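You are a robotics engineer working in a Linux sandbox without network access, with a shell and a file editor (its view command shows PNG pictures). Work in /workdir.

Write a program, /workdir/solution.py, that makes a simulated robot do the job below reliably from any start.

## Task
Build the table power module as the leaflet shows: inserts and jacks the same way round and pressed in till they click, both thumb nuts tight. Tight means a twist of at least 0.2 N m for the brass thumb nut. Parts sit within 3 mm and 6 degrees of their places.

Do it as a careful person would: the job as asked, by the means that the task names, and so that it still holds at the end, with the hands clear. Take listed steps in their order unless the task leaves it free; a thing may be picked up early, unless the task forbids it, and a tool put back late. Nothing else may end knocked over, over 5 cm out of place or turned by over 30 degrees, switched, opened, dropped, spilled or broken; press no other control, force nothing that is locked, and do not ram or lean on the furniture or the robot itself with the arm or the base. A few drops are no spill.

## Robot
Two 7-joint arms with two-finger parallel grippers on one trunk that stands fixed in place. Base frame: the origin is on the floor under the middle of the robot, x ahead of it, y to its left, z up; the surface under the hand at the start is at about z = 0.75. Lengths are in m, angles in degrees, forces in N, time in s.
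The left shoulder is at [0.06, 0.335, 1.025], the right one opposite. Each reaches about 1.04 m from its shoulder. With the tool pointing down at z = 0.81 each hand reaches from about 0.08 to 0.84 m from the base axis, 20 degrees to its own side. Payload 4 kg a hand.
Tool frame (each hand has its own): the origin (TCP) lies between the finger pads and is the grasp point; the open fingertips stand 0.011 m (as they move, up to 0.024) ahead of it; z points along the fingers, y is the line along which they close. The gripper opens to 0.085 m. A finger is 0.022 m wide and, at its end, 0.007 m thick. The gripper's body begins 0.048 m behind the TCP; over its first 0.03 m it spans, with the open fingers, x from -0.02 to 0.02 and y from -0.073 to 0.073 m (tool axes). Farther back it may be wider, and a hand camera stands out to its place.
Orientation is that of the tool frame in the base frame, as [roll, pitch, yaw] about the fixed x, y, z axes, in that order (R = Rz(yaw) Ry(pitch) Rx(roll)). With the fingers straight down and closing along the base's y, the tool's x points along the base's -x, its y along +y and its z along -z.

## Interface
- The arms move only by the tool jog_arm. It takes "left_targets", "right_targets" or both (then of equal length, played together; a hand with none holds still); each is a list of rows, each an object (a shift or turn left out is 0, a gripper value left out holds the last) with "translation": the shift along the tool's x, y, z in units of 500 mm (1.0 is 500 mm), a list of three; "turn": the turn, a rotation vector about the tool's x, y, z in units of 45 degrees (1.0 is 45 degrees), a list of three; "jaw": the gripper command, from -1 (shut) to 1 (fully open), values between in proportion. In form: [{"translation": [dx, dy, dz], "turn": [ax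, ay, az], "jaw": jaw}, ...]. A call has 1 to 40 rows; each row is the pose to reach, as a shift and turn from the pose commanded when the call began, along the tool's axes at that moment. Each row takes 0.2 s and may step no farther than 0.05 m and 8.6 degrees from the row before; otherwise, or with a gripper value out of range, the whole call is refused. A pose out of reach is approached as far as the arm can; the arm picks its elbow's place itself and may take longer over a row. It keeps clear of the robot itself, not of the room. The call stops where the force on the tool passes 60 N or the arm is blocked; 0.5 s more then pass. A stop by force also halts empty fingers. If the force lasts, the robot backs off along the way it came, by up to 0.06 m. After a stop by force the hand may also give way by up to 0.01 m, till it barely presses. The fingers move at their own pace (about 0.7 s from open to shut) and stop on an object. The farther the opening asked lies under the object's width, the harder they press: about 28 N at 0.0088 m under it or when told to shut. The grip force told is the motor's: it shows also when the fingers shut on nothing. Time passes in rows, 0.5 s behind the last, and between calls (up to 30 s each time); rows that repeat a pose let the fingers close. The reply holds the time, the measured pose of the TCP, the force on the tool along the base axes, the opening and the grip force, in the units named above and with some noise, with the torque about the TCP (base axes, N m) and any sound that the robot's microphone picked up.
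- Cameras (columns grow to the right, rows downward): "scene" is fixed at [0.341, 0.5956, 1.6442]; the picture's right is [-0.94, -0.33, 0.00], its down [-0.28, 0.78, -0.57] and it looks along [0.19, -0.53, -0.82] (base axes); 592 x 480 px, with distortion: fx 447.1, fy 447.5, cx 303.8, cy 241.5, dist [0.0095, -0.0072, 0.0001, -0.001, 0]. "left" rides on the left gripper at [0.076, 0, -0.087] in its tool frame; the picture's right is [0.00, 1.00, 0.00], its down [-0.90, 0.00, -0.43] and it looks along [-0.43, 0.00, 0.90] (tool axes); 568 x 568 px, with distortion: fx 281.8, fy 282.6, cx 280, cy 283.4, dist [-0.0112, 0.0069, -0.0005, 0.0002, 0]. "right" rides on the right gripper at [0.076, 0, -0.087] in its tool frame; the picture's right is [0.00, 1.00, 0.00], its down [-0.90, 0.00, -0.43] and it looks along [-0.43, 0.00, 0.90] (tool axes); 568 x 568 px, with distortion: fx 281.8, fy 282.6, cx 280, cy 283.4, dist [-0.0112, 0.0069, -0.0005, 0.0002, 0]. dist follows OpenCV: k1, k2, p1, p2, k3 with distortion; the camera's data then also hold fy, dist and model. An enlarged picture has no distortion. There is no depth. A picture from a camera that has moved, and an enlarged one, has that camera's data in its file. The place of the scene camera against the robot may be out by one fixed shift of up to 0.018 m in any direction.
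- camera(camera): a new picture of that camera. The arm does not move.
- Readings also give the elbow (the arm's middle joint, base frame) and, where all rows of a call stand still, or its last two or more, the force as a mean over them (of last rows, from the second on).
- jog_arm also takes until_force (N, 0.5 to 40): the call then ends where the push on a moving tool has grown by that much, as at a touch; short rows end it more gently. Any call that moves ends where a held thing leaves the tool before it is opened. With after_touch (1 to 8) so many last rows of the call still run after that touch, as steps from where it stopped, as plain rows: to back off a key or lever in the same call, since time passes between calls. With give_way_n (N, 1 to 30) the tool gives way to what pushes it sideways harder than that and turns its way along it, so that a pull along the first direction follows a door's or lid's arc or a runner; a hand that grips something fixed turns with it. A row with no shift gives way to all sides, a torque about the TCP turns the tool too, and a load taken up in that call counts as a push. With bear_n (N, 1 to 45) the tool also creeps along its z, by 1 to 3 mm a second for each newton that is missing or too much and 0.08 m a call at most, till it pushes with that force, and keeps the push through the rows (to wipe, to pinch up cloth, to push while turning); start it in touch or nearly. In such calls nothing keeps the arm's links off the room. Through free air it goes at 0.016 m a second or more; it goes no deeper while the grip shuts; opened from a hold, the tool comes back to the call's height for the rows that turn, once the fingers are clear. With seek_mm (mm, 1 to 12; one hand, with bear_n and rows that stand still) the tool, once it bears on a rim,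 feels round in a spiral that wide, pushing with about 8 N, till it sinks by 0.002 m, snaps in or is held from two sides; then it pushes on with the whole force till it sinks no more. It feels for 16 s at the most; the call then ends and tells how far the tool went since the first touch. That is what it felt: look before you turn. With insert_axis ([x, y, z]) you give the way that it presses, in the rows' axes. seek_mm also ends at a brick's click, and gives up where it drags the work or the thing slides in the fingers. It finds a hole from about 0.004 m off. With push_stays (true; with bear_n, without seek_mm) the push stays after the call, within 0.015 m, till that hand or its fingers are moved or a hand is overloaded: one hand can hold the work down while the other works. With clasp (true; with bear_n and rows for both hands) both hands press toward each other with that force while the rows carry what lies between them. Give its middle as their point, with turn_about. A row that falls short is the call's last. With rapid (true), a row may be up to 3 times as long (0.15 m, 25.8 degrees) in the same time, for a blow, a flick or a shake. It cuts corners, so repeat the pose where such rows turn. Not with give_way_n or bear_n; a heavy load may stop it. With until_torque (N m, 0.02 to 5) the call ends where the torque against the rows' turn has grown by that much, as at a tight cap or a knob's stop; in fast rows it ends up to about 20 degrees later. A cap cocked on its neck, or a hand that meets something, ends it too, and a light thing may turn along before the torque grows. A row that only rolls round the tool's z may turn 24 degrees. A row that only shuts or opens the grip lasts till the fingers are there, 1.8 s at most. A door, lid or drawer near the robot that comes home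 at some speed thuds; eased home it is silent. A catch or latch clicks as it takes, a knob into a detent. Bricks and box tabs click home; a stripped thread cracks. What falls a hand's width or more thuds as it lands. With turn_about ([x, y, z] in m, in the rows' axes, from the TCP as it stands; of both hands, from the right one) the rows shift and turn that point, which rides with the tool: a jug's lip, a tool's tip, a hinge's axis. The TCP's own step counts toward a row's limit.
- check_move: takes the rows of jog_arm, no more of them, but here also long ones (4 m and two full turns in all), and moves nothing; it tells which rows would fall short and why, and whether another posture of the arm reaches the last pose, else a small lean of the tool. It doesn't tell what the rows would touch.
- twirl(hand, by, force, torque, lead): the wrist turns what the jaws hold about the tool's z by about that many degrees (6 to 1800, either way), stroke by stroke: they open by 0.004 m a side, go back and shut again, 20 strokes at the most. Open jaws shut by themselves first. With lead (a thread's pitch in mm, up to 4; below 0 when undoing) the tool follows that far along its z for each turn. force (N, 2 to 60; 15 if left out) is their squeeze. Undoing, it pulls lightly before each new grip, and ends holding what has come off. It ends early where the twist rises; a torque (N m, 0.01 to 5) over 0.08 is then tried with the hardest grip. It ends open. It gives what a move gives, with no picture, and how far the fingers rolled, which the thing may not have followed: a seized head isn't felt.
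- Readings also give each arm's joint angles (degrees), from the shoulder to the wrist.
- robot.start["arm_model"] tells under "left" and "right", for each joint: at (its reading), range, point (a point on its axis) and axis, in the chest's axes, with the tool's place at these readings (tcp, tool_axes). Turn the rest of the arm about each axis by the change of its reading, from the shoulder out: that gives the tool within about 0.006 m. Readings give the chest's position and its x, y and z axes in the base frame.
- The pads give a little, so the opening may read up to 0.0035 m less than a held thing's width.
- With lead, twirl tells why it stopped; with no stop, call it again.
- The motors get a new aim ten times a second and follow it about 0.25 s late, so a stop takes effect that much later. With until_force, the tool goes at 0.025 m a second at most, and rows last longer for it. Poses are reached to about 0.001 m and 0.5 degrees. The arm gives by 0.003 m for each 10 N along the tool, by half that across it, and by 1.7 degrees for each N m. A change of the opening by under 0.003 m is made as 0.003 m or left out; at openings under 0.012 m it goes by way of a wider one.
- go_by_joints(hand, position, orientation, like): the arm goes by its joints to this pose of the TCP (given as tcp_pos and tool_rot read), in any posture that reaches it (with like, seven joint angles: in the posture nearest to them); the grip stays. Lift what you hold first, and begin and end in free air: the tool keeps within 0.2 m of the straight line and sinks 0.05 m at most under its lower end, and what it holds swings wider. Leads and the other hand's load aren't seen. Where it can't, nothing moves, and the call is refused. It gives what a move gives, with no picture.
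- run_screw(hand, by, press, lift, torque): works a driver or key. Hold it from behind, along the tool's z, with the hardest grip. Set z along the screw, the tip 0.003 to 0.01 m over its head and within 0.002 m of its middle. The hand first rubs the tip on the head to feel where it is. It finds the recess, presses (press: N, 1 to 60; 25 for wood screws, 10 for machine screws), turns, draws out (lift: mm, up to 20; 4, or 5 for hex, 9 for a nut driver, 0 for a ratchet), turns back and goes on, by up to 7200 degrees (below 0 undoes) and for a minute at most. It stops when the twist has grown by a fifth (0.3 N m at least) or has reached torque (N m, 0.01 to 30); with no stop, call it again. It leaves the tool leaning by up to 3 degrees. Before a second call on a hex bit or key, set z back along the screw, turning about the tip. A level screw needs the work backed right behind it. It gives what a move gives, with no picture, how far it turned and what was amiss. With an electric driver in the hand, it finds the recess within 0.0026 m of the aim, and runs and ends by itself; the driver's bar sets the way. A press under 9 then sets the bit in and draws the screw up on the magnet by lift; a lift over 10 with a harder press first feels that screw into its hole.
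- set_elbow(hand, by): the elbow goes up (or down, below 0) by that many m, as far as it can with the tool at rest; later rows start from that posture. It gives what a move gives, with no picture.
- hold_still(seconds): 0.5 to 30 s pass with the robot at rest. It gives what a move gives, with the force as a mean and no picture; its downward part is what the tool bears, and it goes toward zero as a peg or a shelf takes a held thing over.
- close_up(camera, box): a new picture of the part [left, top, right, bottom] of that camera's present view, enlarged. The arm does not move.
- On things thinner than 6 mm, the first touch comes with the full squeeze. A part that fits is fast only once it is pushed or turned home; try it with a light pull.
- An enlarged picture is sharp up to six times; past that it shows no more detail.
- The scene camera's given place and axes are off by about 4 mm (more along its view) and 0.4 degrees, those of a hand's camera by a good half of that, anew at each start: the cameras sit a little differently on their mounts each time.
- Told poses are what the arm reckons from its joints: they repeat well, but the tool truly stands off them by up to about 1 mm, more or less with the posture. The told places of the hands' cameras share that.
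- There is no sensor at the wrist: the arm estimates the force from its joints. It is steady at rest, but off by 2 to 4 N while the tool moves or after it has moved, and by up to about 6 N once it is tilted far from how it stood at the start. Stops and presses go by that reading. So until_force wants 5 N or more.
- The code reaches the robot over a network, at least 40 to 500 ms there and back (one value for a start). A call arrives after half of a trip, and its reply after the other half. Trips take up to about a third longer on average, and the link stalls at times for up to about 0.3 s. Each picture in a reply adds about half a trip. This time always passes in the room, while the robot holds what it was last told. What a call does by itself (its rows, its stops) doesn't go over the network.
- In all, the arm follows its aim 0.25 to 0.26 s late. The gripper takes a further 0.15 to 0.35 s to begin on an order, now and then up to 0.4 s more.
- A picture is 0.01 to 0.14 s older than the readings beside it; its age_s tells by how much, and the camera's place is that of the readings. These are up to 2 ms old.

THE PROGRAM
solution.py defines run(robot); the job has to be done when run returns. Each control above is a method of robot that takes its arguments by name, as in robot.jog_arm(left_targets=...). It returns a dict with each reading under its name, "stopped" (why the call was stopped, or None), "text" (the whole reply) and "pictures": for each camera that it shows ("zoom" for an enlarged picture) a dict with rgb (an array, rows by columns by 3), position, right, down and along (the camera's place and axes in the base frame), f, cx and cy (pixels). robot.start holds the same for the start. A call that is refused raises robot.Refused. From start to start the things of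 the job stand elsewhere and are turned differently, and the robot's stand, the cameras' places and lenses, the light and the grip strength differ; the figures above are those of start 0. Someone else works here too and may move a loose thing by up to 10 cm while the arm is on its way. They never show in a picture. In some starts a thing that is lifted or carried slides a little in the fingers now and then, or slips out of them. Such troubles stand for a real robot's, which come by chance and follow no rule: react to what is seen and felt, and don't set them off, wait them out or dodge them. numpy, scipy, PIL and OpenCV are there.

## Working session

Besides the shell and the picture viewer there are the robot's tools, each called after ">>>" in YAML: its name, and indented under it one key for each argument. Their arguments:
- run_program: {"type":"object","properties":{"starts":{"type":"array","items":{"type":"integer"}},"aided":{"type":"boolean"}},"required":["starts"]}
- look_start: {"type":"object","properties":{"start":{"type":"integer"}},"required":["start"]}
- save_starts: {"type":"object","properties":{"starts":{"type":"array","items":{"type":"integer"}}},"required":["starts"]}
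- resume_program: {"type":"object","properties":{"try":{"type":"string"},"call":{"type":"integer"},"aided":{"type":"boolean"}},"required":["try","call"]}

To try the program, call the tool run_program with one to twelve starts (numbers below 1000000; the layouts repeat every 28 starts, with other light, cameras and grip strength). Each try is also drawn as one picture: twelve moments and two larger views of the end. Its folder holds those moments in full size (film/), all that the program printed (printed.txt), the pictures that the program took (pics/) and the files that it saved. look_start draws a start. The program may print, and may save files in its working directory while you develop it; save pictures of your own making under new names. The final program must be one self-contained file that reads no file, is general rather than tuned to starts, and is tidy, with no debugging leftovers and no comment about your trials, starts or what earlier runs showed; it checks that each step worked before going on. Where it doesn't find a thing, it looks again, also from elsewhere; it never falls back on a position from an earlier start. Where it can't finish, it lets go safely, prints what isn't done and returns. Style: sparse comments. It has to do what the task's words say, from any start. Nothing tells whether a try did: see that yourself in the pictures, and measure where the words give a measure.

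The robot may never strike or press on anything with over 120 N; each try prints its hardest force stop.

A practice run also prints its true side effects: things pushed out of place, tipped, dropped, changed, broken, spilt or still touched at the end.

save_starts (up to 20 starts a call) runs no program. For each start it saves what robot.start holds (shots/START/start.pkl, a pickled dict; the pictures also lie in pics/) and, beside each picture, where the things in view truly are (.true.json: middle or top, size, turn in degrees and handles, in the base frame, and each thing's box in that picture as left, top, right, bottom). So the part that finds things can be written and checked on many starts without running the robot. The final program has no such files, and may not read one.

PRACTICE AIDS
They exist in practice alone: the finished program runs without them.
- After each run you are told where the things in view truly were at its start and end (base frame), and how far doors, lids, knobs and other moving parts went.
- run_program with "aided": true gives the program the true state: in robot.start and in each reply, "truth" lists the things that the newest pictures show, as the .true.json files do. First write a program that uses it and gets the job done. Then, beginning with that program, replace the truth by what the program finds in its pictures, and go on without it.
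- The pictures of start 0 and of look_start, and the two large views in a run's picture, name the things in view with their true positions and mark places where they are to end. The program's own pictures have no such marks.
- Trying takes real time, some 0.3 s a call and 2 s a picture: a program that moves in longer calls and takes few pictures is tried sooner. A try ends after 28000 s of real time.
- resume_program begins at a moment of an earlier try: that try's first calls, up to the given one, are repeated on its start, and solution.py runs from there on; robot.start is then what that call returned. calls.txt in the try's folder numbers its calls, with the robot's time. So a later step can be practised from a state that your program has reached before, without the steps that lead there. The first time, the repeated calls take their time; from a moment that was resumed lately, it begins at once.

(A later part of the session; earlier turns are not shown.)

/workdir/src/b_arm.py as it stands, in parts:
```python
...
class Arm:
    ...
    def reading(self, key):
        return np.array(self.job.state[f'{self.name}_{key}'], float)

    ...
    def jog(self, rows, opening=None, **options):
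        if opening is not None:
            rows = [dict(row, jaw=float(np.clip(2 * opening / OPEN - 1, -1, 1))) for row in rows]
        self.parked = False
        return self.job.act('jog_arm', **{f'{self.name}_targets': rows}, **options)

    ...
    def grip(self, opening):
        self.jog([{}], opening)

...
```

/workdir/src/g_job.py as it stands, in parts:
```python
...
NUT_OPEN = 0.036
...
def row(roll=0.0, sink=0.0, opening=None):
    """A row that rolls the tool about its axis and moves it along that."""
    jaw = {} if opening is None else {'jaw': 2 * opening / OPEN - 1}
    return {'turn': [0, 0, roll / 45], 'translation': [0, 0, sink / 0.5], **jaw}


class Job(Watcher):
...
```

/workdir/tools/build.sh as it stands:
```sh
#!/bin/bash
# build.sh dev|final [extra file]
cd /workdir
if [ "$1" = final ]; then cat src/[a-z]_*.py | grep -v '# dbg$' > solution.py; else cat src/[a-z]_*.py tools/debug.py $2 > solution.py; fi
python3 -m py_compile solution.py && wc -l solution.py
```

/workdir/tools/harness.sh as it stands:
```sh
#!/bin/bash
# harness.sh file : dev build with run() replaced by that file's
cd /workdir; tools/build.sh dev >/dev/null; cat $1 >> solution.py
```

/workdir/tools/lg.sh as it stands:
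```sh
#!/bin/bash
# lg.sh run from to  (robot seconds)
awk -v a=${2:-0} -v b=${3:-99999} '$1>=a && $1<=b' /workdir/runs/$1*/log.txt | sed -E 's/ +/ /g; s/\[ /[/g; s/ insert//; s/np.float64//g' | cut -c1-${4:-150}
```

>>> run_program:
  starts: [242,243,244,245,246,247,248,249]

```text
start 242: the program ran to its end; ended at 1100 s after 463 calls; force stops 0; side effects: none; picture: runs/022_start242/film.png
truly, at the start (base frame, m): face frame middle [0.492, 0.05, 0.764], turned -90.0 degrees; switch insert middle [0.699, -0.066, 0.777], turned 158.0 degrees; socket insert middle [0.509, 0.319, 0.777], turned 3.0 degrees; socket insert middle [0.664, 0.298, 0.777], turned -37.0 degrees; socket insert middle [0.644, 0.39, 0.777], turned 173.0 degrees; charger insert middle [0.715, 0.382, 0.777], turned 136.0 degrees; data insert middle [0.705, 0.011, 0.777], turned 70.0 degrees; yellow data jack middle [0.513, -0.283, 0.765], turned -39.0 degrees; brass thumb nut middle [0.726, 0.457, 0.761], turned -32.0 degrees; brass thumb nut middle [0.525, -0.217, 0.765], turned 35.0 degrees; power module channel middle [0.607, 0.059, 0.791], turned -90.0 degrees; green work board middle [0.597, 0.05, 0.754], turned -90.0 degrees
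truly, at the end (base frame, m): face frame middle [0.609, 0.051, 0.802], turned -90.0 degrees; switch insert middle [0.609, 0.171, 0.789], turned -90.0 degrees; socket insert middle [0.609, 0.123, 0.789], turned -90.0 degrees; socket insert middle [0.608, 0.027, 0.789], turned -90.0 degrees; charger insert middle [0.608, -0.021, 0.789], turned -90.0 degrees; data insert middle [0.608, -0.069, 0.789], turned -90.0 degrees; yellow data jack middle [0.608, -0.059, 0.806], turned -90.0 degrees; green data jack middle [0.608, -0.08, 0.806], turned -90.0 degrees; brass thumb nut middle [0.608, -0.113, 0.815], turned -169.0 degrees; brass thumb nut middle [0.609, 0.215, 0.815], turned 56.0 degrees; wireless charging pad middle [0.61, -0.575, 0.755], turned -90.0 degrees; mobile phone middle [0.6, -0.715, 0.754], turned -6.0 degrees
Trying again: the left arm was stopped: stopped in row 9 (left hand): the held thing left the tool; the commanded pose is now the measured one
While freeing the left hand: the thumb nut slipped out
The module is built.

start 243: the program ran to its end; ended at 980 s after 491 calls; force stops 0; side effects: none; picture: runs/022_start243/film.png
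truly, at the start (base frame, m): face frame middle [0.492, 0.0, 0.764], turned -90.0 degrees; switch insert middle [0.651, -0.238, 0.777], turned -157.0 degrees; socket insert middle [0.709, 0.217, 0.777], turned 33.0 degrees; socket insert middle [0.696, 0.317, 0.777], turned -81.0 degrees; socket insert middle [0.611, 0.319, 0.777], turned -56.0 degrees; charger insert middle [0.525, 0.342, 0.777], turned -177.0 degrees; data insert middle [0.467, -0.299, 0.777], turned -162.0 degrees; yellow data jack middle [0.562, -0.32, 0.765], turned -176.0 degrees; green data jack middle [0.568, -0.411, 0.762], turned -90.0 degrees; brass thumb nut middle [0.732, 0.408, 0.762], turned 7.0 degrees; brass thumb nut middle [0.716, -0.302, 0.765], turned -167.0 degrees; power module channel middle [0.607, 0.009, 0.791], turned -90.0 degrees; green work board middle [0.597, 0.0, 0.754], turned -90.0 degrees; power module leaflet middle [0.857, 0.0, 0.883], turned -90.0 degrees
truly, at the end (base frame, m): face frame middle [0.609, 0.0, 0.802], turned -90.0 degrees; switch insert middle [0.609, 0.119, 0.789], turned -90.0 degrees; socket insert middle [0.609, 0.024, 0.789], turned -90.0 degrees; socket insert middle [0.609, 0.071, 0.789], turned -90.0 degrees; socket insert middle [0.609, -0.025, 0.789], turned -90.0 degrees; charger insert middle [0.608, -0.073, 0.789], turned -91.0 degrees; data insert middle [0.608, -0.121, 0.789], turned -90.0 degrees; yellow data jack middle [0.608, -0.11, 0.806], turned -90.0 degrees; green data jack middle [0.608, -0.131, 0.806], turned -91.0 degrees; brass thumb nut middle [0.608, -0.165, 0.815], turned -160.0 degrees; brass thumb nut middle [0.609, 0.163, 0.815], turned -115.0 degrees; wireless charging pad middle [0.61, -0.625, 0.755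], turned -90.0 degrees; mobile phone middle [0.6, -0.765, 0.754], turned -6.0 degrees; tea towel middle [0.696, 0.715, 0.753], its own corners [[0.57, 0.815, 0.751], [0.569, 0.809, 0.753], [0.577, 0.81, 0.754], [0.58, 0.813, 0.757]], 26% lying open
Trying again: the right arm was stopped: stopped in row 5 (right hand): the held thing left the tool; the commanded pose is now the measured one
While freeing the right hand: the switch insert slipped out
Trying again: the right arm was stopped: stopped in row 9 (right hand): the held thing left the tool; the commanded pose is now the measured one
While freeing the right hand: the thumb nut slipped out
The module is built.

start 244: the program ran to its end; ended at 860 s after 445 calls; force stops 0; side effects: none; picture: runs/022_start244/film.png
truly, at the start (base frame, m): face frame middle [0.485, 0.219, 0.763], turned 109.0 degrees; switch insert middle [0.642, -0.202, 0.777], turned -20.0 degrees; socket insert middle [0.757, 0.12, 0.777], turned -65.0 degrees; socket insert middle [0.718, 0.462, 0.774], turned 96.0 degrees; socket insert middle [0.618, 0.359, 0.777], turned -162.0 degrees; charger insert middle [0.603, 0.461, 0.775], turned 112.0 degrees; data insert middle [0.553, -0.118, 0.777], turned 151.0 degrees; yellow data jack middle [0.523, -0.263, 0.765], turned -128.0 degrees; green data jack middle [0.773, -0.034, 0.765], turned -96.0 degrees; brass thumb nut middle [0.711, 0.373, 0.765], turned 125.0 degrees; brass thumb nut middle [0.78, -0.272, 0.765], turned -167.0 degrees; power module channel middle [0.657, 0.059, 0.791], turned -90.0 degrees; green work board middle [0.647, 0.05, 0.754], turned -90.0 degrees
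truly, at the end (base frame, m): face frame middle [0.657, 0.05, 0.802], turned 90.0 degrees; switch insert middle [0.658, 0.17, 0.789], turned -90.0 degrees; socket insert middle [0.657, 0.026, 0.789], turned -90.0 degrees; socket insert middle [0.658, 0.074, 0.789], turned -90.0 degrees; socket insert middle [0.657, 0.122, 0.789], turned -90.0 degrees; charger insert middle [0.657, -0.022, 0.789], turned -90.0 degrees; data insert middle [0.657, -0.07, 0.789], turned -91.0 degrees; yellow data jack middle [0.657, -0.06, 0.806], turned -91.0 degrees; green data jack middle [0.657, -0.081, 0.806], turned -91.0 degrees; brass thumb nut middle [0.658, 0.214, 0.815], turned 100.0 degrees; brass thumb nut middle [0.656, -0.114, 0.815], turned 169.0 degrees; wireless charging pad middle [0.66, -0.575, 0.755], turned -90.0 degrees; mobile phone middle [0.65, -0.715, 0.754], turned -6.0 degrees
Trying again: the left arm was stopped: stopped in row 6 (left hand): the held thing left the tool; the commanded pose is now the measured one
While freeing the left hand: the face frame slipped out
Trying again: the left arm was stopped: stopped in row 4 (left hand): the held thing left the tool; the commanded pose is now the measured one
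While freeing the left hand: the face frame slipped out
The module is built.

start 245: the program ran to its end; ended at 843 s after 443 calls; force stops 0; side effects: none; picture: runs/022_start245/film.png
truly, at the start (base frame, m): face frame middle [0.542, 0.05, 0.764], turned -90.0 degrees; switch insert middle [0.756, -0.326, 0.777], turned -32.0 degrees; socket insert middle [0.571, 0.379, 0.777], turned -10.0 degrees; socket insert middle [0.531, 0.461, 0.775], turned 30.0 degrees; socket insert middle [0.762, 0.218, 0.777], turned -97.0 degrees; charger insert middle [0.751, 0.412, 0.777], turned 80.0 degrees; data insert middle [0.812, -0.207, 0.775], turned -10.0 degrees; yellow data jack middle [0.692, -0.309, 0.765], turned -105.0 degrees; green data jack middle [0.702, -0.195, 0.765], turned 71.0 degrees; brass thumb nut middle [0.509, 0.277, 0.765], turned 75.0 degrees; brass thumb nut middle [0.572, -0.19, 0.765], turned -15.0 degrees; power module channel middle [0.657, 0.059, 0.791], turned -90.0 degrees; green work board middle [0.647, 0.05, 0.754], turned -90.0 degrees
truly, at the end (base frame, m): face frame middle [0.658, 0.05, 0.802], turned -90.0 degrees; switch insert middle [0.658, 0.17, 0.789], turned -90.0 degrees; socket insert middle [0.658, 0.122, 0.789], turned -90.0 degrees; socket insert middle [0.658, 0.074, 0.789], turned -90.0 degrees; socket insert middle [0.658, 0.026, 0.789], turned -90.0 degrees; charger insert middle [0.658, -0.022, 0.789], turned -90.0 degrees; data insert middle [0.658, -0.07, 0.789], turned -90.0 degrees; yellow data jack middle [0.658, -0.059, 0.806], turned -90.0 degrees; green data jack middle [0.658, -0.08, 0.806], turned -90.0 degrees; brass thumb nut middle [0.658, 0.214, 0.815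], turned 51.0 degrees; brass thumb nut middle [0.658, -0.114, 0.815], turned -9.0 degrees
Trying again: the socket insert was missed
Trying again: the right arm was stopped: stopped in row 2 (right hand): the held thing left the tool; the commanded pose is now the measured one
The module is built.

start 246: the program ran to its end; ended at 963 s after 435 calls; force stops 0; side effects: none; picture: runs/022_start246/film.png
truly, at the start (base frame, m): face frame middle [0.437, -0.02, 0.764], turned -109.0 degrees; switch insert middle [0.687, -0.388, 0.777], turned 89.0 degrees; socket insert middle [0.762, 0.249, 0.775], turned -108.0 degrees; socket insert middle [0.629, 0.249, 0.777], turned 138.0 degrees; socket insert middle [0.719, 0.082, 0.777], turned -89.0 degrees; charger insert middle [0.5, 0.278, 0.777], turned 151.0 degrees; data insert middle [0.719, -0.125, 0.777], turned -1.0 degrees; yellow data jack middle [0.708, -0.215, 0.765], turned -6.0 degrees; green data jack middle [0.733, -0.357, 0.765], turned -35.0 degrees; brass thumb nut middle [0.683, 0.015, 0.765], turned -6.0 degrees; brass thumb nut middle [0.489, -0.418, 0.765], turned 127.0 degrees; power module channel middle [0.607, -0.041, 0.791], turned -90.0 degrees; green work board middle [0.597, -0.05, 0.754], turned -90.0 degrees
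truly, at the end (base frame, m): face frame middle [0.609, -0.05, 0.802], turned -90.0 degrees; switch insert middle [0.608, 0.07, 0.789], turned -90.0 degrees; socket insert middle [0.609, -0.074, 0.789], turned -90.0 degrees; socket insert middle [0.609, 0.022, 0.789], turned -90.0 degrees; socket insert middle [0.609, -0.026, 0.789], turned -90.0 degrees; charger insert middle [0.609, -0.122, 0.789], turned -90.0 degrees; data insert middle [0.61, -0.17, 0.789], turned -90.0 degrees; yellow data jack middle [0.61, -0.159, 0.806], turned -90.0 degrees; green data jack middle [0.61, -0.18, 0.806], turned -90.0 degrees; brass thumb nut middle [0.608, 0.114, 0.815], turned -30.0 degrees; brass thumb nut middle [0.61, -0.214, 0.815], turned 103.0 degrees; wireless charging pad middle [0.61, -0.675, 0.755], turned -90.0 degrees; mobile phone middle [0.6, -0.815, 0.754], turned -6.0 degrees; tea towel middle [0.696, 0.665, 0.753], its own corners [[0.57, 0.765, 0.751], [0.569, 0.759, 0.753], [0.577, 0.76, 0.754], [0.58, 0.763, 0.757]], 26% lying open
Trying again: the socket insert was missed
Trying again: the left arm was stopped: stopped in row 6 (left hand): the held thing left the tool; the commanded pose is now the measured one
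While freeing the left hand: the socket insert slipped out
The module is built.

start 247: the program ran to its end; ended at 854 s after 409 calls; force stops 0; side effects: none; picture: runs/022_start247/film.png
truly, at the start (base frame, m): face frame middle [0.492, 0.15, 0.764], turned -90.0 degrees; switch insert middle [0.729, -0.18, 0.777], turned -21.0 degrees; socket insert middle [0.475, 0.477, 0.777], turned -99.0 degrees; socket insert middle [0.671, 0.483, 0.777], turned -29.0 degrees; socket insert middle [0.698, 0.215, 0.777], turned -103.0 degrees; charger insert middle [0.491, 0.394, 0.777], turned 96.0 degrees; data insert middle [0.446, -0.155, 0.777], turned 83.0 degrees; yellow data jack middle [0.715, 0.107, 0.765], turned -80.0 degrees; green data jack middle [0.595, -0.27, 0.758], turned -99.0 degrees; brass thumb nut middle [0.7, 0.37, 0.765], turned 175.0 degrees; brass thumb nut middle [0.531, -0.14, 0.765], turned -156.0 degrees; power module channel middle [0.607, 0.159, 0.791], turned -90.0 degrees; green work board middle [0.597, 0.15, 0.754], turned -90.0 degrees
truly, at the end (base frame, m): face frame middle [0.609, 0.15, 0.802], turned -90.0 degrees; socket insert middle [0.608, 0.174, 0.789], turned -90.0 degrees; socket insert middle [0.608, 0.126, 0.789], turned -90.0 degrees; socket insert middle [0.608, 0.222, 0.789], turned -90.0 degrees; charger insert middle [0.608, 0.078, 0.789], turned -90.0 degrees; data insert middle [0.608, 0.03, 0.789], turned -90.0 degrees; yellow data jack middle [0.608, 0.041, 0.806], turned -90.0 degrees; green data jack middle [0.608, 0.02, 0.806], turned -90.0 degrees; brass thumb nut middle [0.608, -0.014, 0.815], turned 177.0 degrees; mobile phone middle [0.6, -0.615, 0.754], turned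 -6.0 degrees; wireless charging pad middle [0.61, -0.475, 0.755], turned -90.0 degrees
Trying again: the socket insert was missed
The module is built.

start 248: the program ran to its end; ended at 954 s after 421 calls; force stops 0; side effects: none; picture: runs/022_start248/film.png
truly, at the start (base frame, m): face frame middle [0.542, 0.1, 0.764], turned -90.0 degrees; switch insert middle [0.759, -0.287, 0.777], turned 143.0 degrees; socket insert middle [0.618, 0.485, 0.777], turned 26.0 degrees; socket insert middle [0.7, 0.344, 0.777], turned 89.0 degrees; socket insert middle [0.51, 0.45, 0.777], turned -20.0 degrees; charger insert middle [0.794, 0.381, 0.777], turned -152.0 degrees; data insert middle [0.663, -0.274, 0.777], turned 100.0 degrees; yellow data jack middle [0.821, -0.167, 0.758], turned -20.0 degrees; green data jack middle [0.748, -0.225, 0.765], turned -92.0 degrees; brass thumb nut middle [0.595, 0.423, 0.765], turned -105.0 degrees; brass thumb nut middle [0.533, -0.239, 0.765], turned -150.0 degrees; power module channel middle [0.657, 0.109, 0.791], turned -90.0 degrees; green work board middle [0.647, 0.1, 0.754], turned -90.0 degrees
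truly, at the end (base frame, m): face frame middle [0.657, 0.099, 0.802], turned -90.0 degrees; switch insert middle [0.657, 0.219, 0.789], turned -90.0 degrees; socket insert middle [0.657, 0.075, 0.789], turned -90.0 degrees; socket insert middle [0.657, 0.171, 0.789], turned -90.0 degrees; socket insert middle [0.657, 0.123, 0.789], turned -90.0 degrees; charger insert middle [0.657, 0.027, 0.789], turned -90.0 degrees; data insert middle [0.657, -0.021, 0.789], turned -90.0 degrees; yellow data jack middle [0.657, -0.01, 0.806], turned -90.0 degrees; green data jack middle [0.657, -0.031, 0.806], turned -91.0 degrees; brass thumb nut middle [0.658, 0.263, 0.815], turned -127.0 degrees; brass thumb nut middle [0.657, -0.065, 0.815], turned -141.0 degrees; wireless charging pad middle [0.66, -0.525, 0.755], turned -90.0 degrees; mobile phone middle [0.65, -0.665, 0.754], turned -6.0 degrees
The module is built.

start 249: the program ran to its end; ended at 1019 s after 496 calls; force stops 0; side effects: none; picture: runs/022_start249/film.png
truly, at the start (base frame, m): face frame middle [0.575, -0.056, 0.764], turned -94.0 degrees; switch insert middle [0.752, -0.365, 0.777], turned -139.0 degrees; socket insert middle [0.535, 0.276, 0.776], turned 130.0 degrees; socket insert middle [0.815, 0.007, 0.777], turned 123.0 degrees; socket insert middle [0.768, 0.283, 0.777], turned -63.0 degrees; charger insert middle [0.648, 0.36, 0.775], turned 173.0 degrees; data insert middle [0.614, -0.292, 0.777], turned -7.0 degrees; yellow data jack middle [0.766, -0.442, 0.765], turned -116.0 degrees; green data jack middle [0.843, -0.388, 0.765], turned -26.0 degrees; brass thumb nut middle [0.68, 0.267, 0.765], turned -42.0 degrees; brass thumb nut middle [0.647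, -0.403, 0.765], turned -73.0 degrees; power module channel middle [0.707, -0.041, 0.791], turned -90.0 degrees; green work board middle [0.697, -0.05, 0.754], turned -90.0 degrees
truly, at the end (base frame, m): face frame middle [0.708, -0.049, 0.802], turned -90.0 degrees; switch insert middle [0.708, 0.071, 0.789], turned -90.0 degrees; socket insert middle [0.708, -0.025, 0.789], turned -90.0 degrees; socket insert middle [0.707, -0.073, 0.789], turned -90.0 degrees; socket insert middle [0.708, 0.023, 0.789], turned -90.0 degrees; charger insert middle [0.707, -0.121, 0.789], turned -90.0 degrees; data insert middle [0.707, -0.169, 0.789], turned -90.0 degrees; yellow data jack middle [0.707, -0.158, 0.806], turned -90.0 degrees; green data jack middle [0.707, -0.179, 0.806], turned -90.0 degrees; brass thumb nut middle [0.708, 0.115, 0.815], turned -71.0 degrees; brass thumb nut middle [0.707, -0.213, 0.815], turned -115.0 degrees; wireless charging pad middle [0.71, -0.675, 0.755], turned -90.0 degrees
Trying again: the right arm was stopped: stopped in row 7 (right hand): the held thing left the tool; the commanded pose is now the measured one
While freeing the right hand: the socket insert slipped out
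The module is built.
```

```bash
cd /workdir; tools/lg.sh 022_start244 | awk '/DONE green/{f=1} /DONE face/{f=0} f' | cut -c1-130; for s in 242 243 244 245 246 247 248 249; do echo == $s; grep -E "twists|pop|TROUBLE|sought|nudged|other view" runs/022_start$s/log.txt | grep -v "no way" | sed -E 's/ +/ /g' | cut -c1-90; done
```

```text
 467 #259 DONE green jack
 476 #263 > set_elbow ['left hand out of reach, approached as far as the arm can: row 1']
 479 #264 frame [486.34 218.75 763.65] [-1.01 -4.6 19.62] 0.99 665
 479 #264 plan face frame left final tilts 5 0 cost 0.7 0.013 [16. 38. 0. 112. 2. 26. -128.]
 485 #267 grip 0.058 0.058 [0.07 0.38 -0.19] 27.9
 485 #268 > jog_arm ['stopped in row 6 (left hand): the held thing left the tool; the commanded pose is now the measured one']
 487 #268 TROUBLE the left arm was stopped: stopped in row 6 (left hand): the held thing left the tool; the commanded pose is now 
 487 #269 FREE the face frame slipped out
 492 #274 register [658.19 49.32 795.88] 0.0759 0.81 0.69
 492 #274 inspect face frame [0.54 0.06 -1.5 0.29 0.06 -2.34] body 0.54 mark 0.03 ev 66 None
 495 #276 frame [469.96 215.08 764. ] [-0. -0. 30.55] 0.83 700
 500 #278 frame [469.29 216.42 762.77] [-0.82 -2.9 31.17] 0.99 646
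 500 #278 plan face frame left final tilts 3 0 cost 0.7 0.013 [17. 37. 0. 113. 2. 27. 40.]
 506 #281 grip 0.058 0.058 [-0.52 -0.25 -0.77] 27.7
 506 #282 > jog_arm ['stopped in row 4 (left hand): the held thing left the tool; the commanded pose is now the measured one']
 508 #282 TROUBLE the left arm was stopped: stopped in row 4 (left hand): the held thing left the tool; the commanded pose is now 
 509 #283 FREE the face frame slipped out
 512 #287 register [658.21 49.37 796.06] 0.0714 0.79 0.74
 512 #287 inspect face frame [0.53 0.02 -2.05 0.36 0.02 -2.34] body 0.54 mark 0.07 ev 66 None
 516 #289 frame [472.52 215.79 764. ] [-0. -0. 30.29] 0.83 699
 524 #291 frame [471.7 217.34 762.94] [-0.78 -3.2 30.96] 0.99 647
 524 #291 plan face frame left final tilts 3 0 cost 0.7 0.013 [17. 37. 0. 113. 2. 27. 40.]
 530 #294 grip 0.058 0.058 [-0.39 -0.09 -0.01] 27.8
 542 #303 register [657.46 48.87 796.34] -0.1771 0.67 0.8
 542 #303 register [657.78 48.72 796.39] -0.1228 0.66 0.85
 542 #303 register [658.43 49.74 796.46] 0.0281 0.77 0.75
 542 #303 held [-0.11 -0.4 -0.29] [-0. -0. -0.01] body 0.87 mark 0.92 ev 552
 542 #303 held [-0.23 -0.39 -0.53] [-0.44 -0.15 -0.01] body 0.87 mark 0.92 ev 555
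 549 #305 lowered [-0.33 0.33 -0.07] [0. -0.3 -0.22] [2.4 -0.7 2.6]
 556 #311 register [658.1 49.7 796.28] 0.0548 0.8 0.77
 556 #311 inspect face frame [-0.27 0.19 0.93 -0.48 0.19 -0.37] body 0.95 mark 0.91 ev 398 None
== 242
 405 #188 other view green jack True
 812 #352 twists [-0.02 0.17 0.4 0.48 0.38 0.08 0.13 0.17] 0.04
 844 #368 TROUBLE the left arm was stopped: stopped in row 9 (left hand): the held thing l
1082 #454 twists [ 0.19 0.16 0.11 -0.06 -0.15 -0.03 0.07 0.26] -0.17
== 243
 88 #45 TROUBLE the right arm was stopped: stopped in row 5 (right hand): the held thing l
 162 #88 nudged [ 0.06 -0.69 24.74] [-4.9 0.5 9.5]
 169 #90 sought [-0.74 0.11 1.84] [-0.2 -0.5 0.9]
 329 #184 other view yellow jack True
 543 #299 TROUBLE the right arm was stopped: stopped in row 9 (right hand): the held thing
 740 #380 twists [ 0.04 0.22 0.14 0. -0.03 0.14 0.11 0.18] -0.06
 939 #461 twists [ 0.08 -0.13 0.16 0.23 0.15 0.1 0.05 0.1 ] 0.01
 953 #472 twists [0.1 0.01 0.1 0.42 0.23 0.22 0.24 0.21] 0.06
 968 #483 twists [ 0.1 -0.04 0.14 0.26 0.22 0.18 0.22 0.09] -0.03
== 244
 149 #82 nudged [-0.11 -0.41 3.41] [-2.5 1.9 6.9]
 188 #102 nudged [ 0.38 0.07 23.32] [-3.2 3.3 10. ]
 193 #104 sought [0.18 0.27 0.82] [0.7 1.8 1.3]
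 380 #216 other view green jack True
 487 #268 TROUBLE the left arm was stopped: stopped in row 6 (left hand): the held thing l
 508 #282 TROUBLE the left arm was stopped: stopped in row 4 (left hand): the held thing l
 685 #363 twists [-0.05 -0.04 -0.06 -0.09 0. -0.08 -0.04 0.04] -0.09
 699 #374 twists [0.22 0.11 0.12 0.04 0.01 0.19 0.32 0.29] -0.02
 846 #436 twists [0.34 0.27 0.2 0.29 0.33 0.44 0.38 0.39] 0.16
== 245
 140 #78 TROUBLE the socket insert was missed
 200 #115 nudged [-0.41 0.25 24.14] [-4. 2.5 9.2]
 204 #117 sought [-0.01 0.25 2.44] [-1.4 0. 1.3]
 292 #167 TROUBLE the right arm was stopped: stopped in row 2 (right hand): the held thing
 422 #248 nudged [-0.17 0.31 1.95] [-4. 1. 8.1]
 433 #256 other view green jack True
 669 #370 twists [-0.16 -0.24 -0.14 -0.01 0.03 -0.14 -0.14 -0.13] -0.24
 832 #435 twists [ 0.01 -0.08 -0.18 0.05 0.22 0.23 0.3 0.23] -0.09
== 246
 240 #112 TROUBLE the socket insert was missed
 291 #137 TROUBLE the left arm was stopped: stopped in row 6 (left hand): the held thing l
 410 #196 nudged [-0.12 0.73 23.01] [-4.1 -0.3 9.6]
 417 #198 sought [-0.32 1.53 1.11] [-0.2 0.6 1.1]
 427 #205 other view yellow jack True
 763 #356 twists [ 0.16 0.21 0.34 0.04 -0.04 0.1 0.3 0.4 ] 0.07
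 949 #427 twists [ 0.04 -0.04 -0.05 0.01 0.34 0.25 0.13 0.13] -0.04
== 247
 205 #110 TROUBLE the socket insert was missed
 235 #129 nudged [ 0.27 0.09 23.36] [-5.7 4.1 9.4]
 240 #131 sought [-0.33 0.79 1.16] [-0.7 1. 2. ]
 380 #208 other view green jack True
 646 #325 twists [0.23 0.17 0.05 0.24 0.42 0.31 0.28 0.29] 0.11
 661 #336 twists [0.28 0.2 0.24 0.16 0.29 0.36 0.28 0.35] 0.08
 836 #400 twists [0.29 0.15 0.13 0.27 0.42 0.33 0.29 0.41] 0.18
== 248
 169 #76 nudged [ 0.2 -0.73 24.36] [-2.5 -1.1 10. ]
 175 #78 sought [ 0.2 -0.73 2.16] [1. 0.1 0.4]
 212 #97 nudged [ 0.43 0.64 23.91] [-0.3 2.2 9.2]
 217 #99 sought [0.33 0.94 1.51] [0.9 0.4 1.4]
 373 #175 other view yellow jack True
 489 #229 other view green jack True
 753 #340 twists [0.14 0.19 0.2 0.11 0.26 0.22 0.34 0.31] 0.16
 770 #351 twists [0.15 0.14 0.11 0.24 0.4 0.41 0.24 0.25] 0.09
 940 #413 twists [ 0.22 0.12 0.13 0.01 0.11 -0.07 0. 0.04] -0.11
== 249
 228 #124 TROUBLE the right arm was stopped: stopped in row 7 (right hand): the held thing
 467 #261 other view green jack True
 777 #395 twists [-0.14 0.02 0.13 0. 0.09 0.05 0.09 0.05] 0.01
 792 #406 twists [-0.11 0.13 0.38 0.34 0.21 0.16 0.07 0. ] -0.05
 832 #428 nudged [-0.18 0.43 15.3 ] [-5.6 -0.2 9.1]
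 851 #430 sought [-1.38 0.63 2.8 ] [-2.2 -0.3 8.5]
 990 #476 twists [0.25 0.12 0.25 0.11 0.19 0.39 0.39 0.45] 0.17
1005 #487 twists [0.29 0.34 0.27 0.22 0.09 0.33 0.44 0.43] 0.08
```

View /workdir/runs/022_start247/film.png

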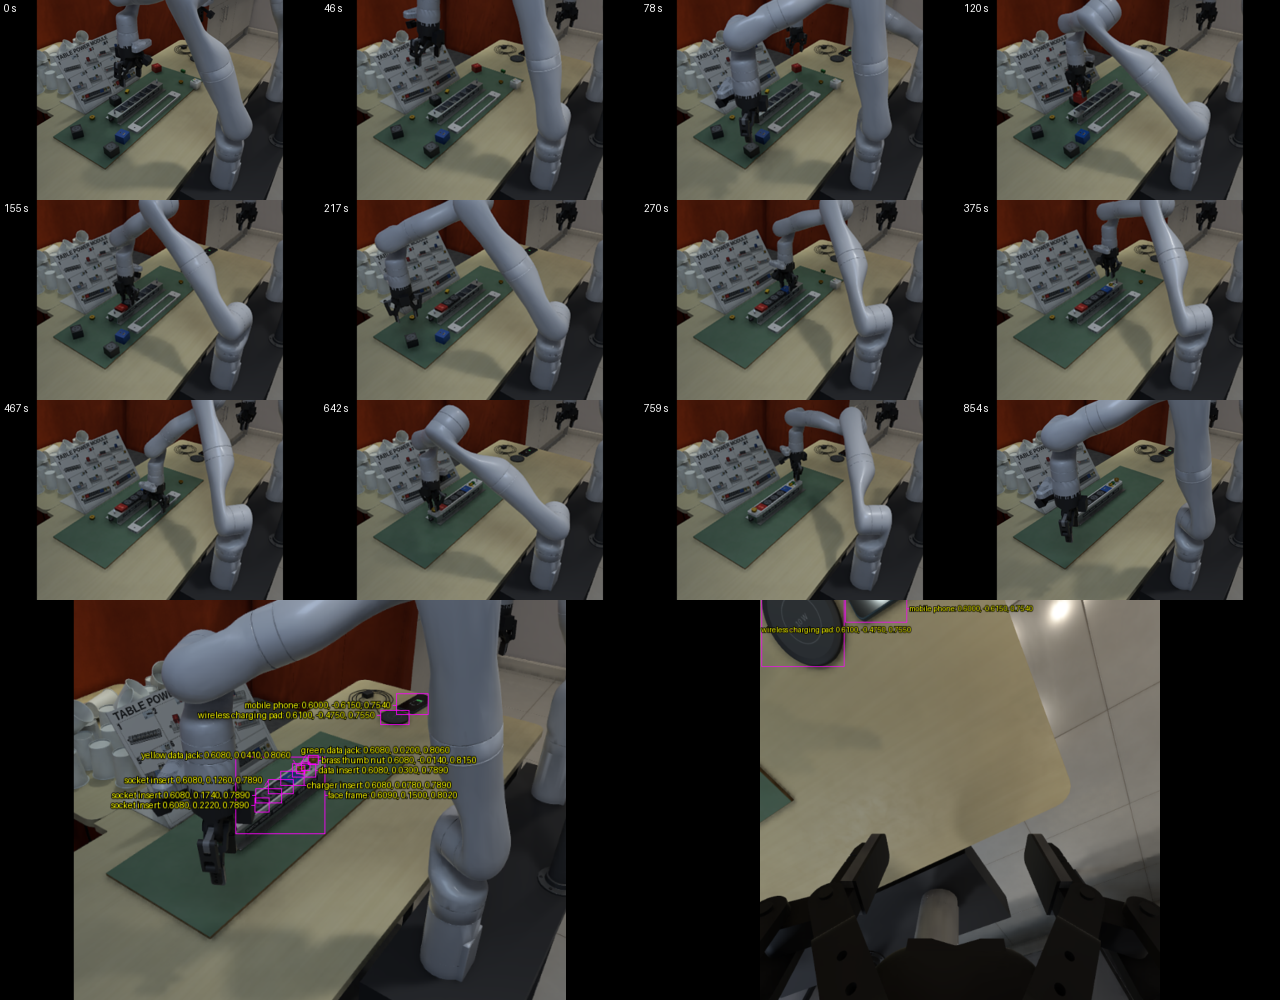

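```bash
cd /workdir && cat > /tmp/t2.py <<'E'
import glob,re,numpy as np
np.set_printoptions(precision=2,suppress=True,linewidth=200)
for r in sorted(glob.glob('/workdir/runs/02[12]_*')):
    base=[];out='';h=None
    for l in open(r+'/log.txt'):
        w=l.replace('[',' ').replace(']',' ').split()
        if w[2]=='stroke':
            if w[3]=='0': base=[]; out=''
            k=int(w[3]); base.append(float(w[-2]))
        if w[2]=='twists':
            t=np.array(w[3:11],float); b=np.array(base[:10])
            out+=' | s%d m%.2f sd%.2f'%(k,t.mean()-b.mean(),t.std())
        if w[2:4]==['inspect','thumb']:
            if out: print(r[-3:],'h %.1f %.1f'%(h,float(w[7])),'base %.2f sd %.2f'%(b.mean(),b.std()),out); out=''
            h=float(w[7])
E
python3 /tmp/t2.py; grep -E "^(36[0-9]|37[0-1]|42[5-9]|43[0-5]) " runs/022_start245/all.txt | sed -E 's/ +/ /g' | cut -c1-130
```

```text
232 h 4.5 -0.9 base 0.13 sd 0.06  | s10 m-0.01 sd0.04 | s11 m0.01 sd0.06 | s12 m0.21 sd0.12
232 h 4.9 -1.3 base 0.10 sd 0.06  | s11 m0.02 sd0.09 | s12 m0.20 sd0.11
236 h 5.0 -0.8 base -0.08 sd 0.04  | s11 m0.02 sd0.08 | s12 m0.11 sd0.05 | s13 m0.20 sd0.11
236 h 5.0 -1.1 base 0.04 sd 0.07  | s11 m0.10 sd0.07 | s12 m0.18 sd0.06
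237 h 5.6 -0.5 base -0.01 sd 0.04  | s12 m0.15 sd0.14
237 h 5.6 -0.6 base -0.12 sd 0.08  | s12 m0.15 sd0.12 | s13 m0.17 sd0.09
238 h 5.7 -0.4 base 0.04 sd 0.08  | s12 m0.18 sd0.18
238 h 5.0 -1.2 base -0.02 sd 0.06  | s11 m-0.01 sd0.09 | s12 m0.17 sd0.08
239 h 6.1 0.3 base 0.04 sd 0.06  | s13 m0.17 sd0.10
239 h 5.6 -0.4 base 0.07 sd 0.04  | s12 m0.20 sd0.10
240 h 6.5 0.6 base 0.20 sd 0.08  | s14 m0.09 sd0.12
240 h 6.2 0.3 base -0.01 sd 0.09  | s13 m0.24 sd0.11
241 h 5.6 -0.4 base 0.03 sd 0.05  | s12 m0.23 sd0.08
241 h 5.7 -0.4 base 0.05 sd 0.03  | s12 m0.15 sd0.17
242 h 6.5 0.7 base 0.03 sd 0.09  | s14 m0.20 sd0.16
242 h 6.0 -0.1 base -0.07 sd 0.09  | s13 m0.14 sd0.13
243 h 6.3 0.5 base -0.03 sd 0.06  | s14 m0.13 sd0.08
243 h 6.5 0.5 base -0.05 sd 0.04  | s14 m0.14 sd0.10 | s15 m0.24 sd0.12 | s16 m0.20 sd0.09
244 h 5.1 -0.8 base -0.02 sd 0.06  | s11 m-0.02 sd0.04 | s12 m0.19 sd0.10
244 h 5.3 -0.7 base 0.14 sd 0.08  | s12 m0.19 sd0.07
245 h 5.3 -0.8 base -0.24 sd 0.10  | s12 m0.12 sd0.08
245 h 5.9 -0.3 base -0.06 sd 0.06  | s13 m0.15 sd0.16
246 h 5.6 -0.3 base 0.01 sd 0.08  | s12 m0.18 sd0.14
246 h 6.5 0.4 base -0.07 sd 0.04  | s14 m0.17 sd0.13
247 h 6.7 0.7 base 0.13 sd 0.04  | s14 m0.12 sd0.10 | s15 m0.14 sd0.06
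247 h 6.7 0.6 base 0.10 sd 0.05  | s14 m0.18 sd0.10
248 h 5.0 -1.0 base 0.14 sd 0.05  | s11 m0.09 sd0.07 | s12 m0.11 sd0.11
248 h 5.5 -0.6 base -0.04 sd 0.05  | s12 m0.11 sd0.09
249 h 6.3 0.4 base -0.07 sd 0.05  | s14 m0.11 sd0.08 | s15 m0.22 sd0.15
249 h 5.9 -0.0 base 0.21 sd 0.08  | s13 m0.06 sd0.12 | s14 m0.10 sd0.11
360 659.5 l 13 [657.7 213.1 840.9] [179.8 0. 78.5] F [1.1 1. 0.7] T [-0.18 0.08 -0.13] 0.0252
361 661.8 l 8 [657.4 214.1 840.4] [-179.8 0.2 -69.5] F [-2.1 -0.6 1.2] T [ 0.21 0.12 -0.23] 0.026
362 662.6 l 1 [657.5 214. 840.3] [-179.7 0.1 -73.3] F [-2. 0.3 2.3] T [ 0.01 0.15 -0.16] 0.026
363 663.4 l 1 [657.5 213.8 840.2] [-179.7 0.1 -77.6] F [-1.3 0. 3. ] T [ 0.2 0.01 -0.24] 0.0256
364 664.1 l 1 [657.5 214.1 840.2] [-179.7 0.1 -81.5] F [-1.9 0.1 1.4] T [ 0.26 -0.12 -0.14] 0.0252
365 664.9 l 1 [657.5 214.2 840.2] [-179.7 0.1 -85. ] F [-2.1 0.8 1.5] T [ 0.13 -0.03 -0.01] 0.0252
366 665.7 l 1 [657.5 214.2 840.2] [-179.7 0.1 -89. ] F [-1.6 -0.1 0. ] T [ 0.2 -0.03 0.03] 0.0256
367 666.5 l 1 [657.5 214. 840.2] [-179.7 0. -93. ] F [-0.6 -0.7 0. ] T [ 0.02 0.01 -0.14] 0.026
368 667.2 l 1 [657.6 214.3 840.2] [-179.6 0.1 -97.3] F [-0.7 -0.5 0.8] T [ 0.17 -0.05 -0.14] 0.026
369 668.0 l 1 [657.8 214.1 840.1] [-180. -0.2 -101.3] F [-1.2 -0.9 0.8] T [ 0.23 0.02 -0.13] 0.026
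370 669.3 l 2 [657.7 214.1 840.2] [-180. -0.2 -101.4] F [-0.9 -0.9 0.8] T [ 0.25 0.03 -0.24] 0.036
371 670.5 l 1 [657.7 214.1 840.1] [-180. -0.2 -101.4] F [-1. -0.8 0.8] T [ 0.24 0.01 -0.25] 0.046
425 821.6 r 13 [ 657.8 -113. 841.5] [-179.7 0.2 110.7] F [-2.6 2.2 -0.1] T [-0.43 -0.23 0.02] 0.026
426 824.0 r 8 [ 657.6 -113.3 841. ] [-179.9 -0.2 -37.6] F [-1.3 -2.2 1.8] T [ 0. -0.12 0.14] 0.026
427 824.8 r 1 [ 658. -113.5 841. ] [180. -0.3 -41.7] F [ 0.2 -2.3 1.8] T [-0.01 0.04 0.01] 0.026
428 825.6 r 1 [ 658. -113.5 840.9] [179.9 -0.2 -46. ] F [-2. -3.3 -0.5] T [-0.08 0.04 -0.08] 0.0256
429 826.3 r 1 [ 658. -113.4 840.9] [179.9 -0.4 -50. ] F [ 0. -1.8 1.1] T [-0.1 -0.05 -0.18] 0.0256
430 827.1 r 1 [ 658. -113.3 840.9] [179.8 -0.2 -53.7] F [-2.1 -0.2 0.7] T [-0.56 -0.07 0.05] 0.0252
431 827.9 r 1 [ 657.7 -113. 840.9] [179.9 0. -57.3] F [-2.1 -2.5 2.8] T [-0.04 0.13 0.22] 0.0256
432 828.6 r 1 [ 657.8 -112.9 840.9] [179.7 0. -61.1] F [-0.4 -1.1 0.7] T [-0.33 0.26 0.23] 0.0256
433 829.4 r 1 [ 657.6 -112.7 840.7] [179.8 -0.2 -65.4] F [-2.5 -1.2 2.7] T [-0.27 0.02 0.3 ] 0.026
434 830.3 r 1 [ 657.5 -112. 840.7] [179.8 -0.3 -69.5] F [ 0.7 -0.7 -1.4] T [-0.12 0.24 0.23] 0.026
435 831.6 r 2 [ 657.9 -112.5 840.3] [179.8 -0.3 -69.5] F [1.9 0.8 1.6] T [-0.16 0.14 -0.09] 0.0356
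```

```bash
cd /workdir && grep -E "^(37[2-6]) " runs/022_start244/all.txt | sed -E 's/ +/ /g' | cut -c1-130; cat > /tmp/h.py <<'E'

def run(robot):
    job=Job(robot); arm=job.arms[0]
    def back():
        a=arm.reading('joint angles')[6]; d=-(a+60)*arm.side if False else -(a*arm.side+60)
        arm.jog([row(opening=NUT_OPEN)]+[row(x) for x in np.linspace(0,d,9)])
    print(arm.reading('joint angles')[6])
    for closed in (1,0):
      for rate in (4,16):
        res=[]
        for tq in (0.15,0.25,0.35,0.45,0.6,0.8):
            back()
            if closed: arm.grip(0)
            a=arm.reading('joint angles')[6]
            r=arm.jog([row(x) for x in np.arange(rate,97,rate)],until_torque=tq)
            res.append((tq,bool(r['stopped']),round(float(arm.reading('joint angles')[6]-a)),float(arm.reading('torque')[2])))
        print(closed,rate,res)
    print(r['text'][:0])
E
tools/harness.sh /tmp/h.py
```

```text
372 697.1 l 1 [657.9 214. 840. ] [-179.9 -0.2 -97. ] F [1.6 0.6 1.2] T [-0.26 0.04 0.32] 0.0252
373 697.8 l 1 [657.9 214. 839.9] [-179.9 -0.2 -100.8] F [1.1 1. 1.3] T [-0.2 0.08 0.29] 0.0256
374 699.2 l 2 [657.9 214. 839.8] [-179.9 -0.2 -101.4] F [1.2 0.9 0.7] T [-0.19 0.05 -0.02] 0.0356
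375 700.3 l 1 [657.8 214. 839.8] [-179.9 -0.2 -101.4] F [1.3 1. 0.7] T [-0.19 0.05 -0.03] 0.0456
376 701.3 l 2 [657.9 212.9 889.7] [-179.8 -0.2 -101.4] F [ 0.9 -0.3 1.1] T [-0.07 0.1 -0.06] 0.0456
```

>>> resume_program:
  try: "022_start244"
  call: 374

```text
start 244: the program ran to its end; ended at 868 s after 60 calls; force stops 0; side effects: none; picture: runs/023_start244/film.png
truly, at the start (base frame, m): face frame middle [0.485, 0.219, 0.763], turned 109.0 degrees; switch insert middle [0.642, -0.202, 0.777], turned -20.0 degrees; socket insert middle [0.757, 0.12, 0.777], turned -65.0 degrees; socket insert middle [0.718, 0.462, 0.774], turned 96.0 degrees; socket insert middle [0.618, 0.359, 0.777], turned -162.0 degrees; charger insert middle [0.603, 0.461, 0.775], turned 112.0 degrees; data insert middle [0.553, -0.118, 0.777], turned 151.0 degrees; yellow data jack middle [0.523, -0.263, 0.765], turned -128.0 degrees; green data jack middle [0.773, -0.034, 0.765], turned -96.0 degrees; brass thumb nut middle [0.711, 0.373, 0.765], turned 125.0 degrees; brass thumb nut middle [0.78, -0.272, 0.765], turned -167.0 degrees; power module channel middle [0.657, 0.059, 0.791], turned -90.0 degrees; green work board middle [0.647, 0.05, 0.754], turned -90.0 degrees
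truly, at the end (base frame, m): face frame middle [0.657, 0.05, 0.802], turned 90.0 degrees; switch insert middle [0.658, 0.17, 0.789], turned -90.0 degrees; socket insert middle [0.658, 0.026, 0.789], turned -90.0 degrees; socket insert middle [0.658, 0.074, 0.789], turned -90.0 degrees; socket insert middle [0.658, 0.122, 0.789], turned -90.0 degrees; charger insert middle [0.658, -0.022, 0.789], turned -90.0 degrees; data insert middle [0.658, -0.07, 0.789], turned -91.0 degrees; green data jack middle [0.658, -0.081, 0.806], turned -90.0 degrees; brass thumb nut middle [0.658, 0.214, 0.815], turned 95.0 degrees; brass thumb nut middle [0.781, -0.272, 0.765], turned -167.0 degrees; power module channel middle [0.658, 0.059, 0.791], turned -90.0 degrees; green work board middle [0.648, 0.05, 0.754], turned -90.0 degrees; power module leaflet middle [0.907, 0.05, 0.883], turned -90.0 degrees; wireless charging pad middle [0.66, -0.575, 0.755], turned -90.0 degrees; used paper cup middle [1.066, 0.174, 0.796], turned -111.0 degrees; mobile phone middle [0.65, -0.715, 0.754], turned -6.0 degrees
67.2
1 4 [(0.15, True, 1, -0.01), (0.25, True, 16, -0.22), (0.35, True, 19, -0.09), (0.45, False, 86, -0.01), (0.6, False, 86, 0.05), (0.8, False, 86, 0.07)]
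1 16 [(0.15, True, 12, -0.08), (0.25, False, 61, 0.0), (0.35, False, 77, 0.14), (0.45, False, 78, 0.1), (0.6, False, 88, 0.32), (0.8, False, 89, 0.29)]
0 4 [(0.15, False, 91, 0.01), (0.25, False, 91, 0.01), (0.35, False, 90, -0.09), (0.45, False, 90, -0.03), (0.6, False, 90, 0.05), (0.8, False, 91, -0.03)]
0 16 [(0.15, False, 90, -0.03), (0.25, False, 90, -0.04), (0.35, False, 91, 0.01), (0.45, False, 91, -0.02), (0.6, False, 90, 0.0), (0.8, False, 90, 0.06)]
```

```bash
cd /workdir && tools/lg.sh 022_start245 262 345 140; grep -E "^(15[7-9]|16[0-9]) " runs/022_start245/all.txt | sed -E 's/ +/ /g; s/T \[.*\]//' | cut -c1-130
```

```text
 264 #152 pressed [657.2 -22.4 818. ] [-9. 3.5 28.4] 0
 266 #153 pressed [657.3 -22.2 817.9] [-12. 5.5 35.9] 0
 281 #161 register [657.2 51.16 796.73] -0.0317 0.82 0.81
 281 #161 inspect charger [-0.14 0.02 0.99] body 0.98 mark 1.00 ev 145 0.7126
 285 #164 > jog_arm ['heard: snap']
 288 #164 pressed [657.6 -18.7 831.2] [-9.1 -4. 31.5] 1
 291 #167 > jog_arm ['stopped in row 2 (right hand): the held thing left the tool; the commanded pose is now the measured one']
 292 #167 TROUBLE the right arm was stopped: stopped in row 2 (right hand): the held thing left the tool; the commanded pose is now the meas
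 295 #172 register [657.18 51.44 797.41] 0.0375 0.82 0.81
 295 #172 inspect charger [-0.16 -0.18 -0.51] body 0.97 mark 0.99 ev 142 0.741
 302 #175 pressed [656.9 -19.8 831.6] [-11.3 -5.2 30.1] 0
 305 #176 pressed [657.7 -17.5 831.5] [-15.9 -5.2 44.7] 0
 307 #178 > jog_arm ['stopped in row 2 (right hand): the held thing left the tool; the commanded pose is now the measured one']
 314 #182 examine charger [657.78 -20.68 789.34] tilt 1 body 0.99 mark 1.00 ev 149 0.8789
 314 #182 plan charger right final tilts 1 0 cost 1.1 0.013 [28. 62. 0. 45. 0. 72. -118.]
 321 #185 grip 0.0448 0.045 [-0.1 -0.14 -0.23] 31.4
 321 #186 pull 0.0 [-2. 1.8 -9.7]
 324 #189 DONE charger
 328 #192 examine data [811.71 -205.34 776.13] tilt 20 body 0.98 mark 0.96 ev 206 0.8588
 328 #192 plan data right [432.18 0. 769. ] tilts 16 35 cost 11.0 0.013 [14. 67. 0. 40. 11. 60. -26.]
 336 #195 grip 0.0452 0.045 [-0.55 0.32 0.35] 32.0
 343 #198 put [432.24 -0.18 771.82] [0.06 -0.18 2.82] [-1.3 0.1 2.9]
157 271.9 l 2 [656.8 -21.3 864.5] [179.9 0. 89.7] F [-1.2 1. -0.7]  0.052
158 276.7 l 17 [ 362.3 559.8 1000.8] [-179.8 0.2 30.1] F [-0.6 0.6 -0.2]  0.052
159 280.6 r 16 [676.3 -21.6 881.8] [179.8 0. -0.1] F [1.1 0.6 0.5]  0.06
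162 282.9 r 2 [657.1 -21.6 847.6] [-179.7 -0.1 0. ] F [ 1. -0.9 0. ]  0.03
163 285.0 r 8 {'until_force': 8} [657.4 -20.3 833. ] [180. 0. 0.] F [1.1 0.2 2.7]  0.03
164 288.0 r 8 {'bear_n': 32} [657.6 -18.7 831.2] [179.7 -0.2 0.1] F [-9.1 -4. 31.5]  0.0304
165 290.1 r 8 [657.7 -19.5 831.8] [-180. 0.1 0.1] F [-0.6 -0.7 7.8]  0.0288
166 290.9 r 1 [657.7 -19.7 831.9] [-180. 0.1 0.1] F [ 0.2 -0.1 5.1]  0.0288
167 291.8 r 2 [657.9 -21.1 873.5] [179.9 0.1 0.1] F [-1.2 2.3 -1.6]  0.0288
168 292.9 r 1 [657.8 -21. 873.7] [179.9 0.2 0.1] F [-1.1 2. -1.3]  0.036
169 293.9 r 2 [657.7 -21.1 923. ] [179.8 0.2 0. ] F [ 1.4 -0.4 0. ]  0.036
```

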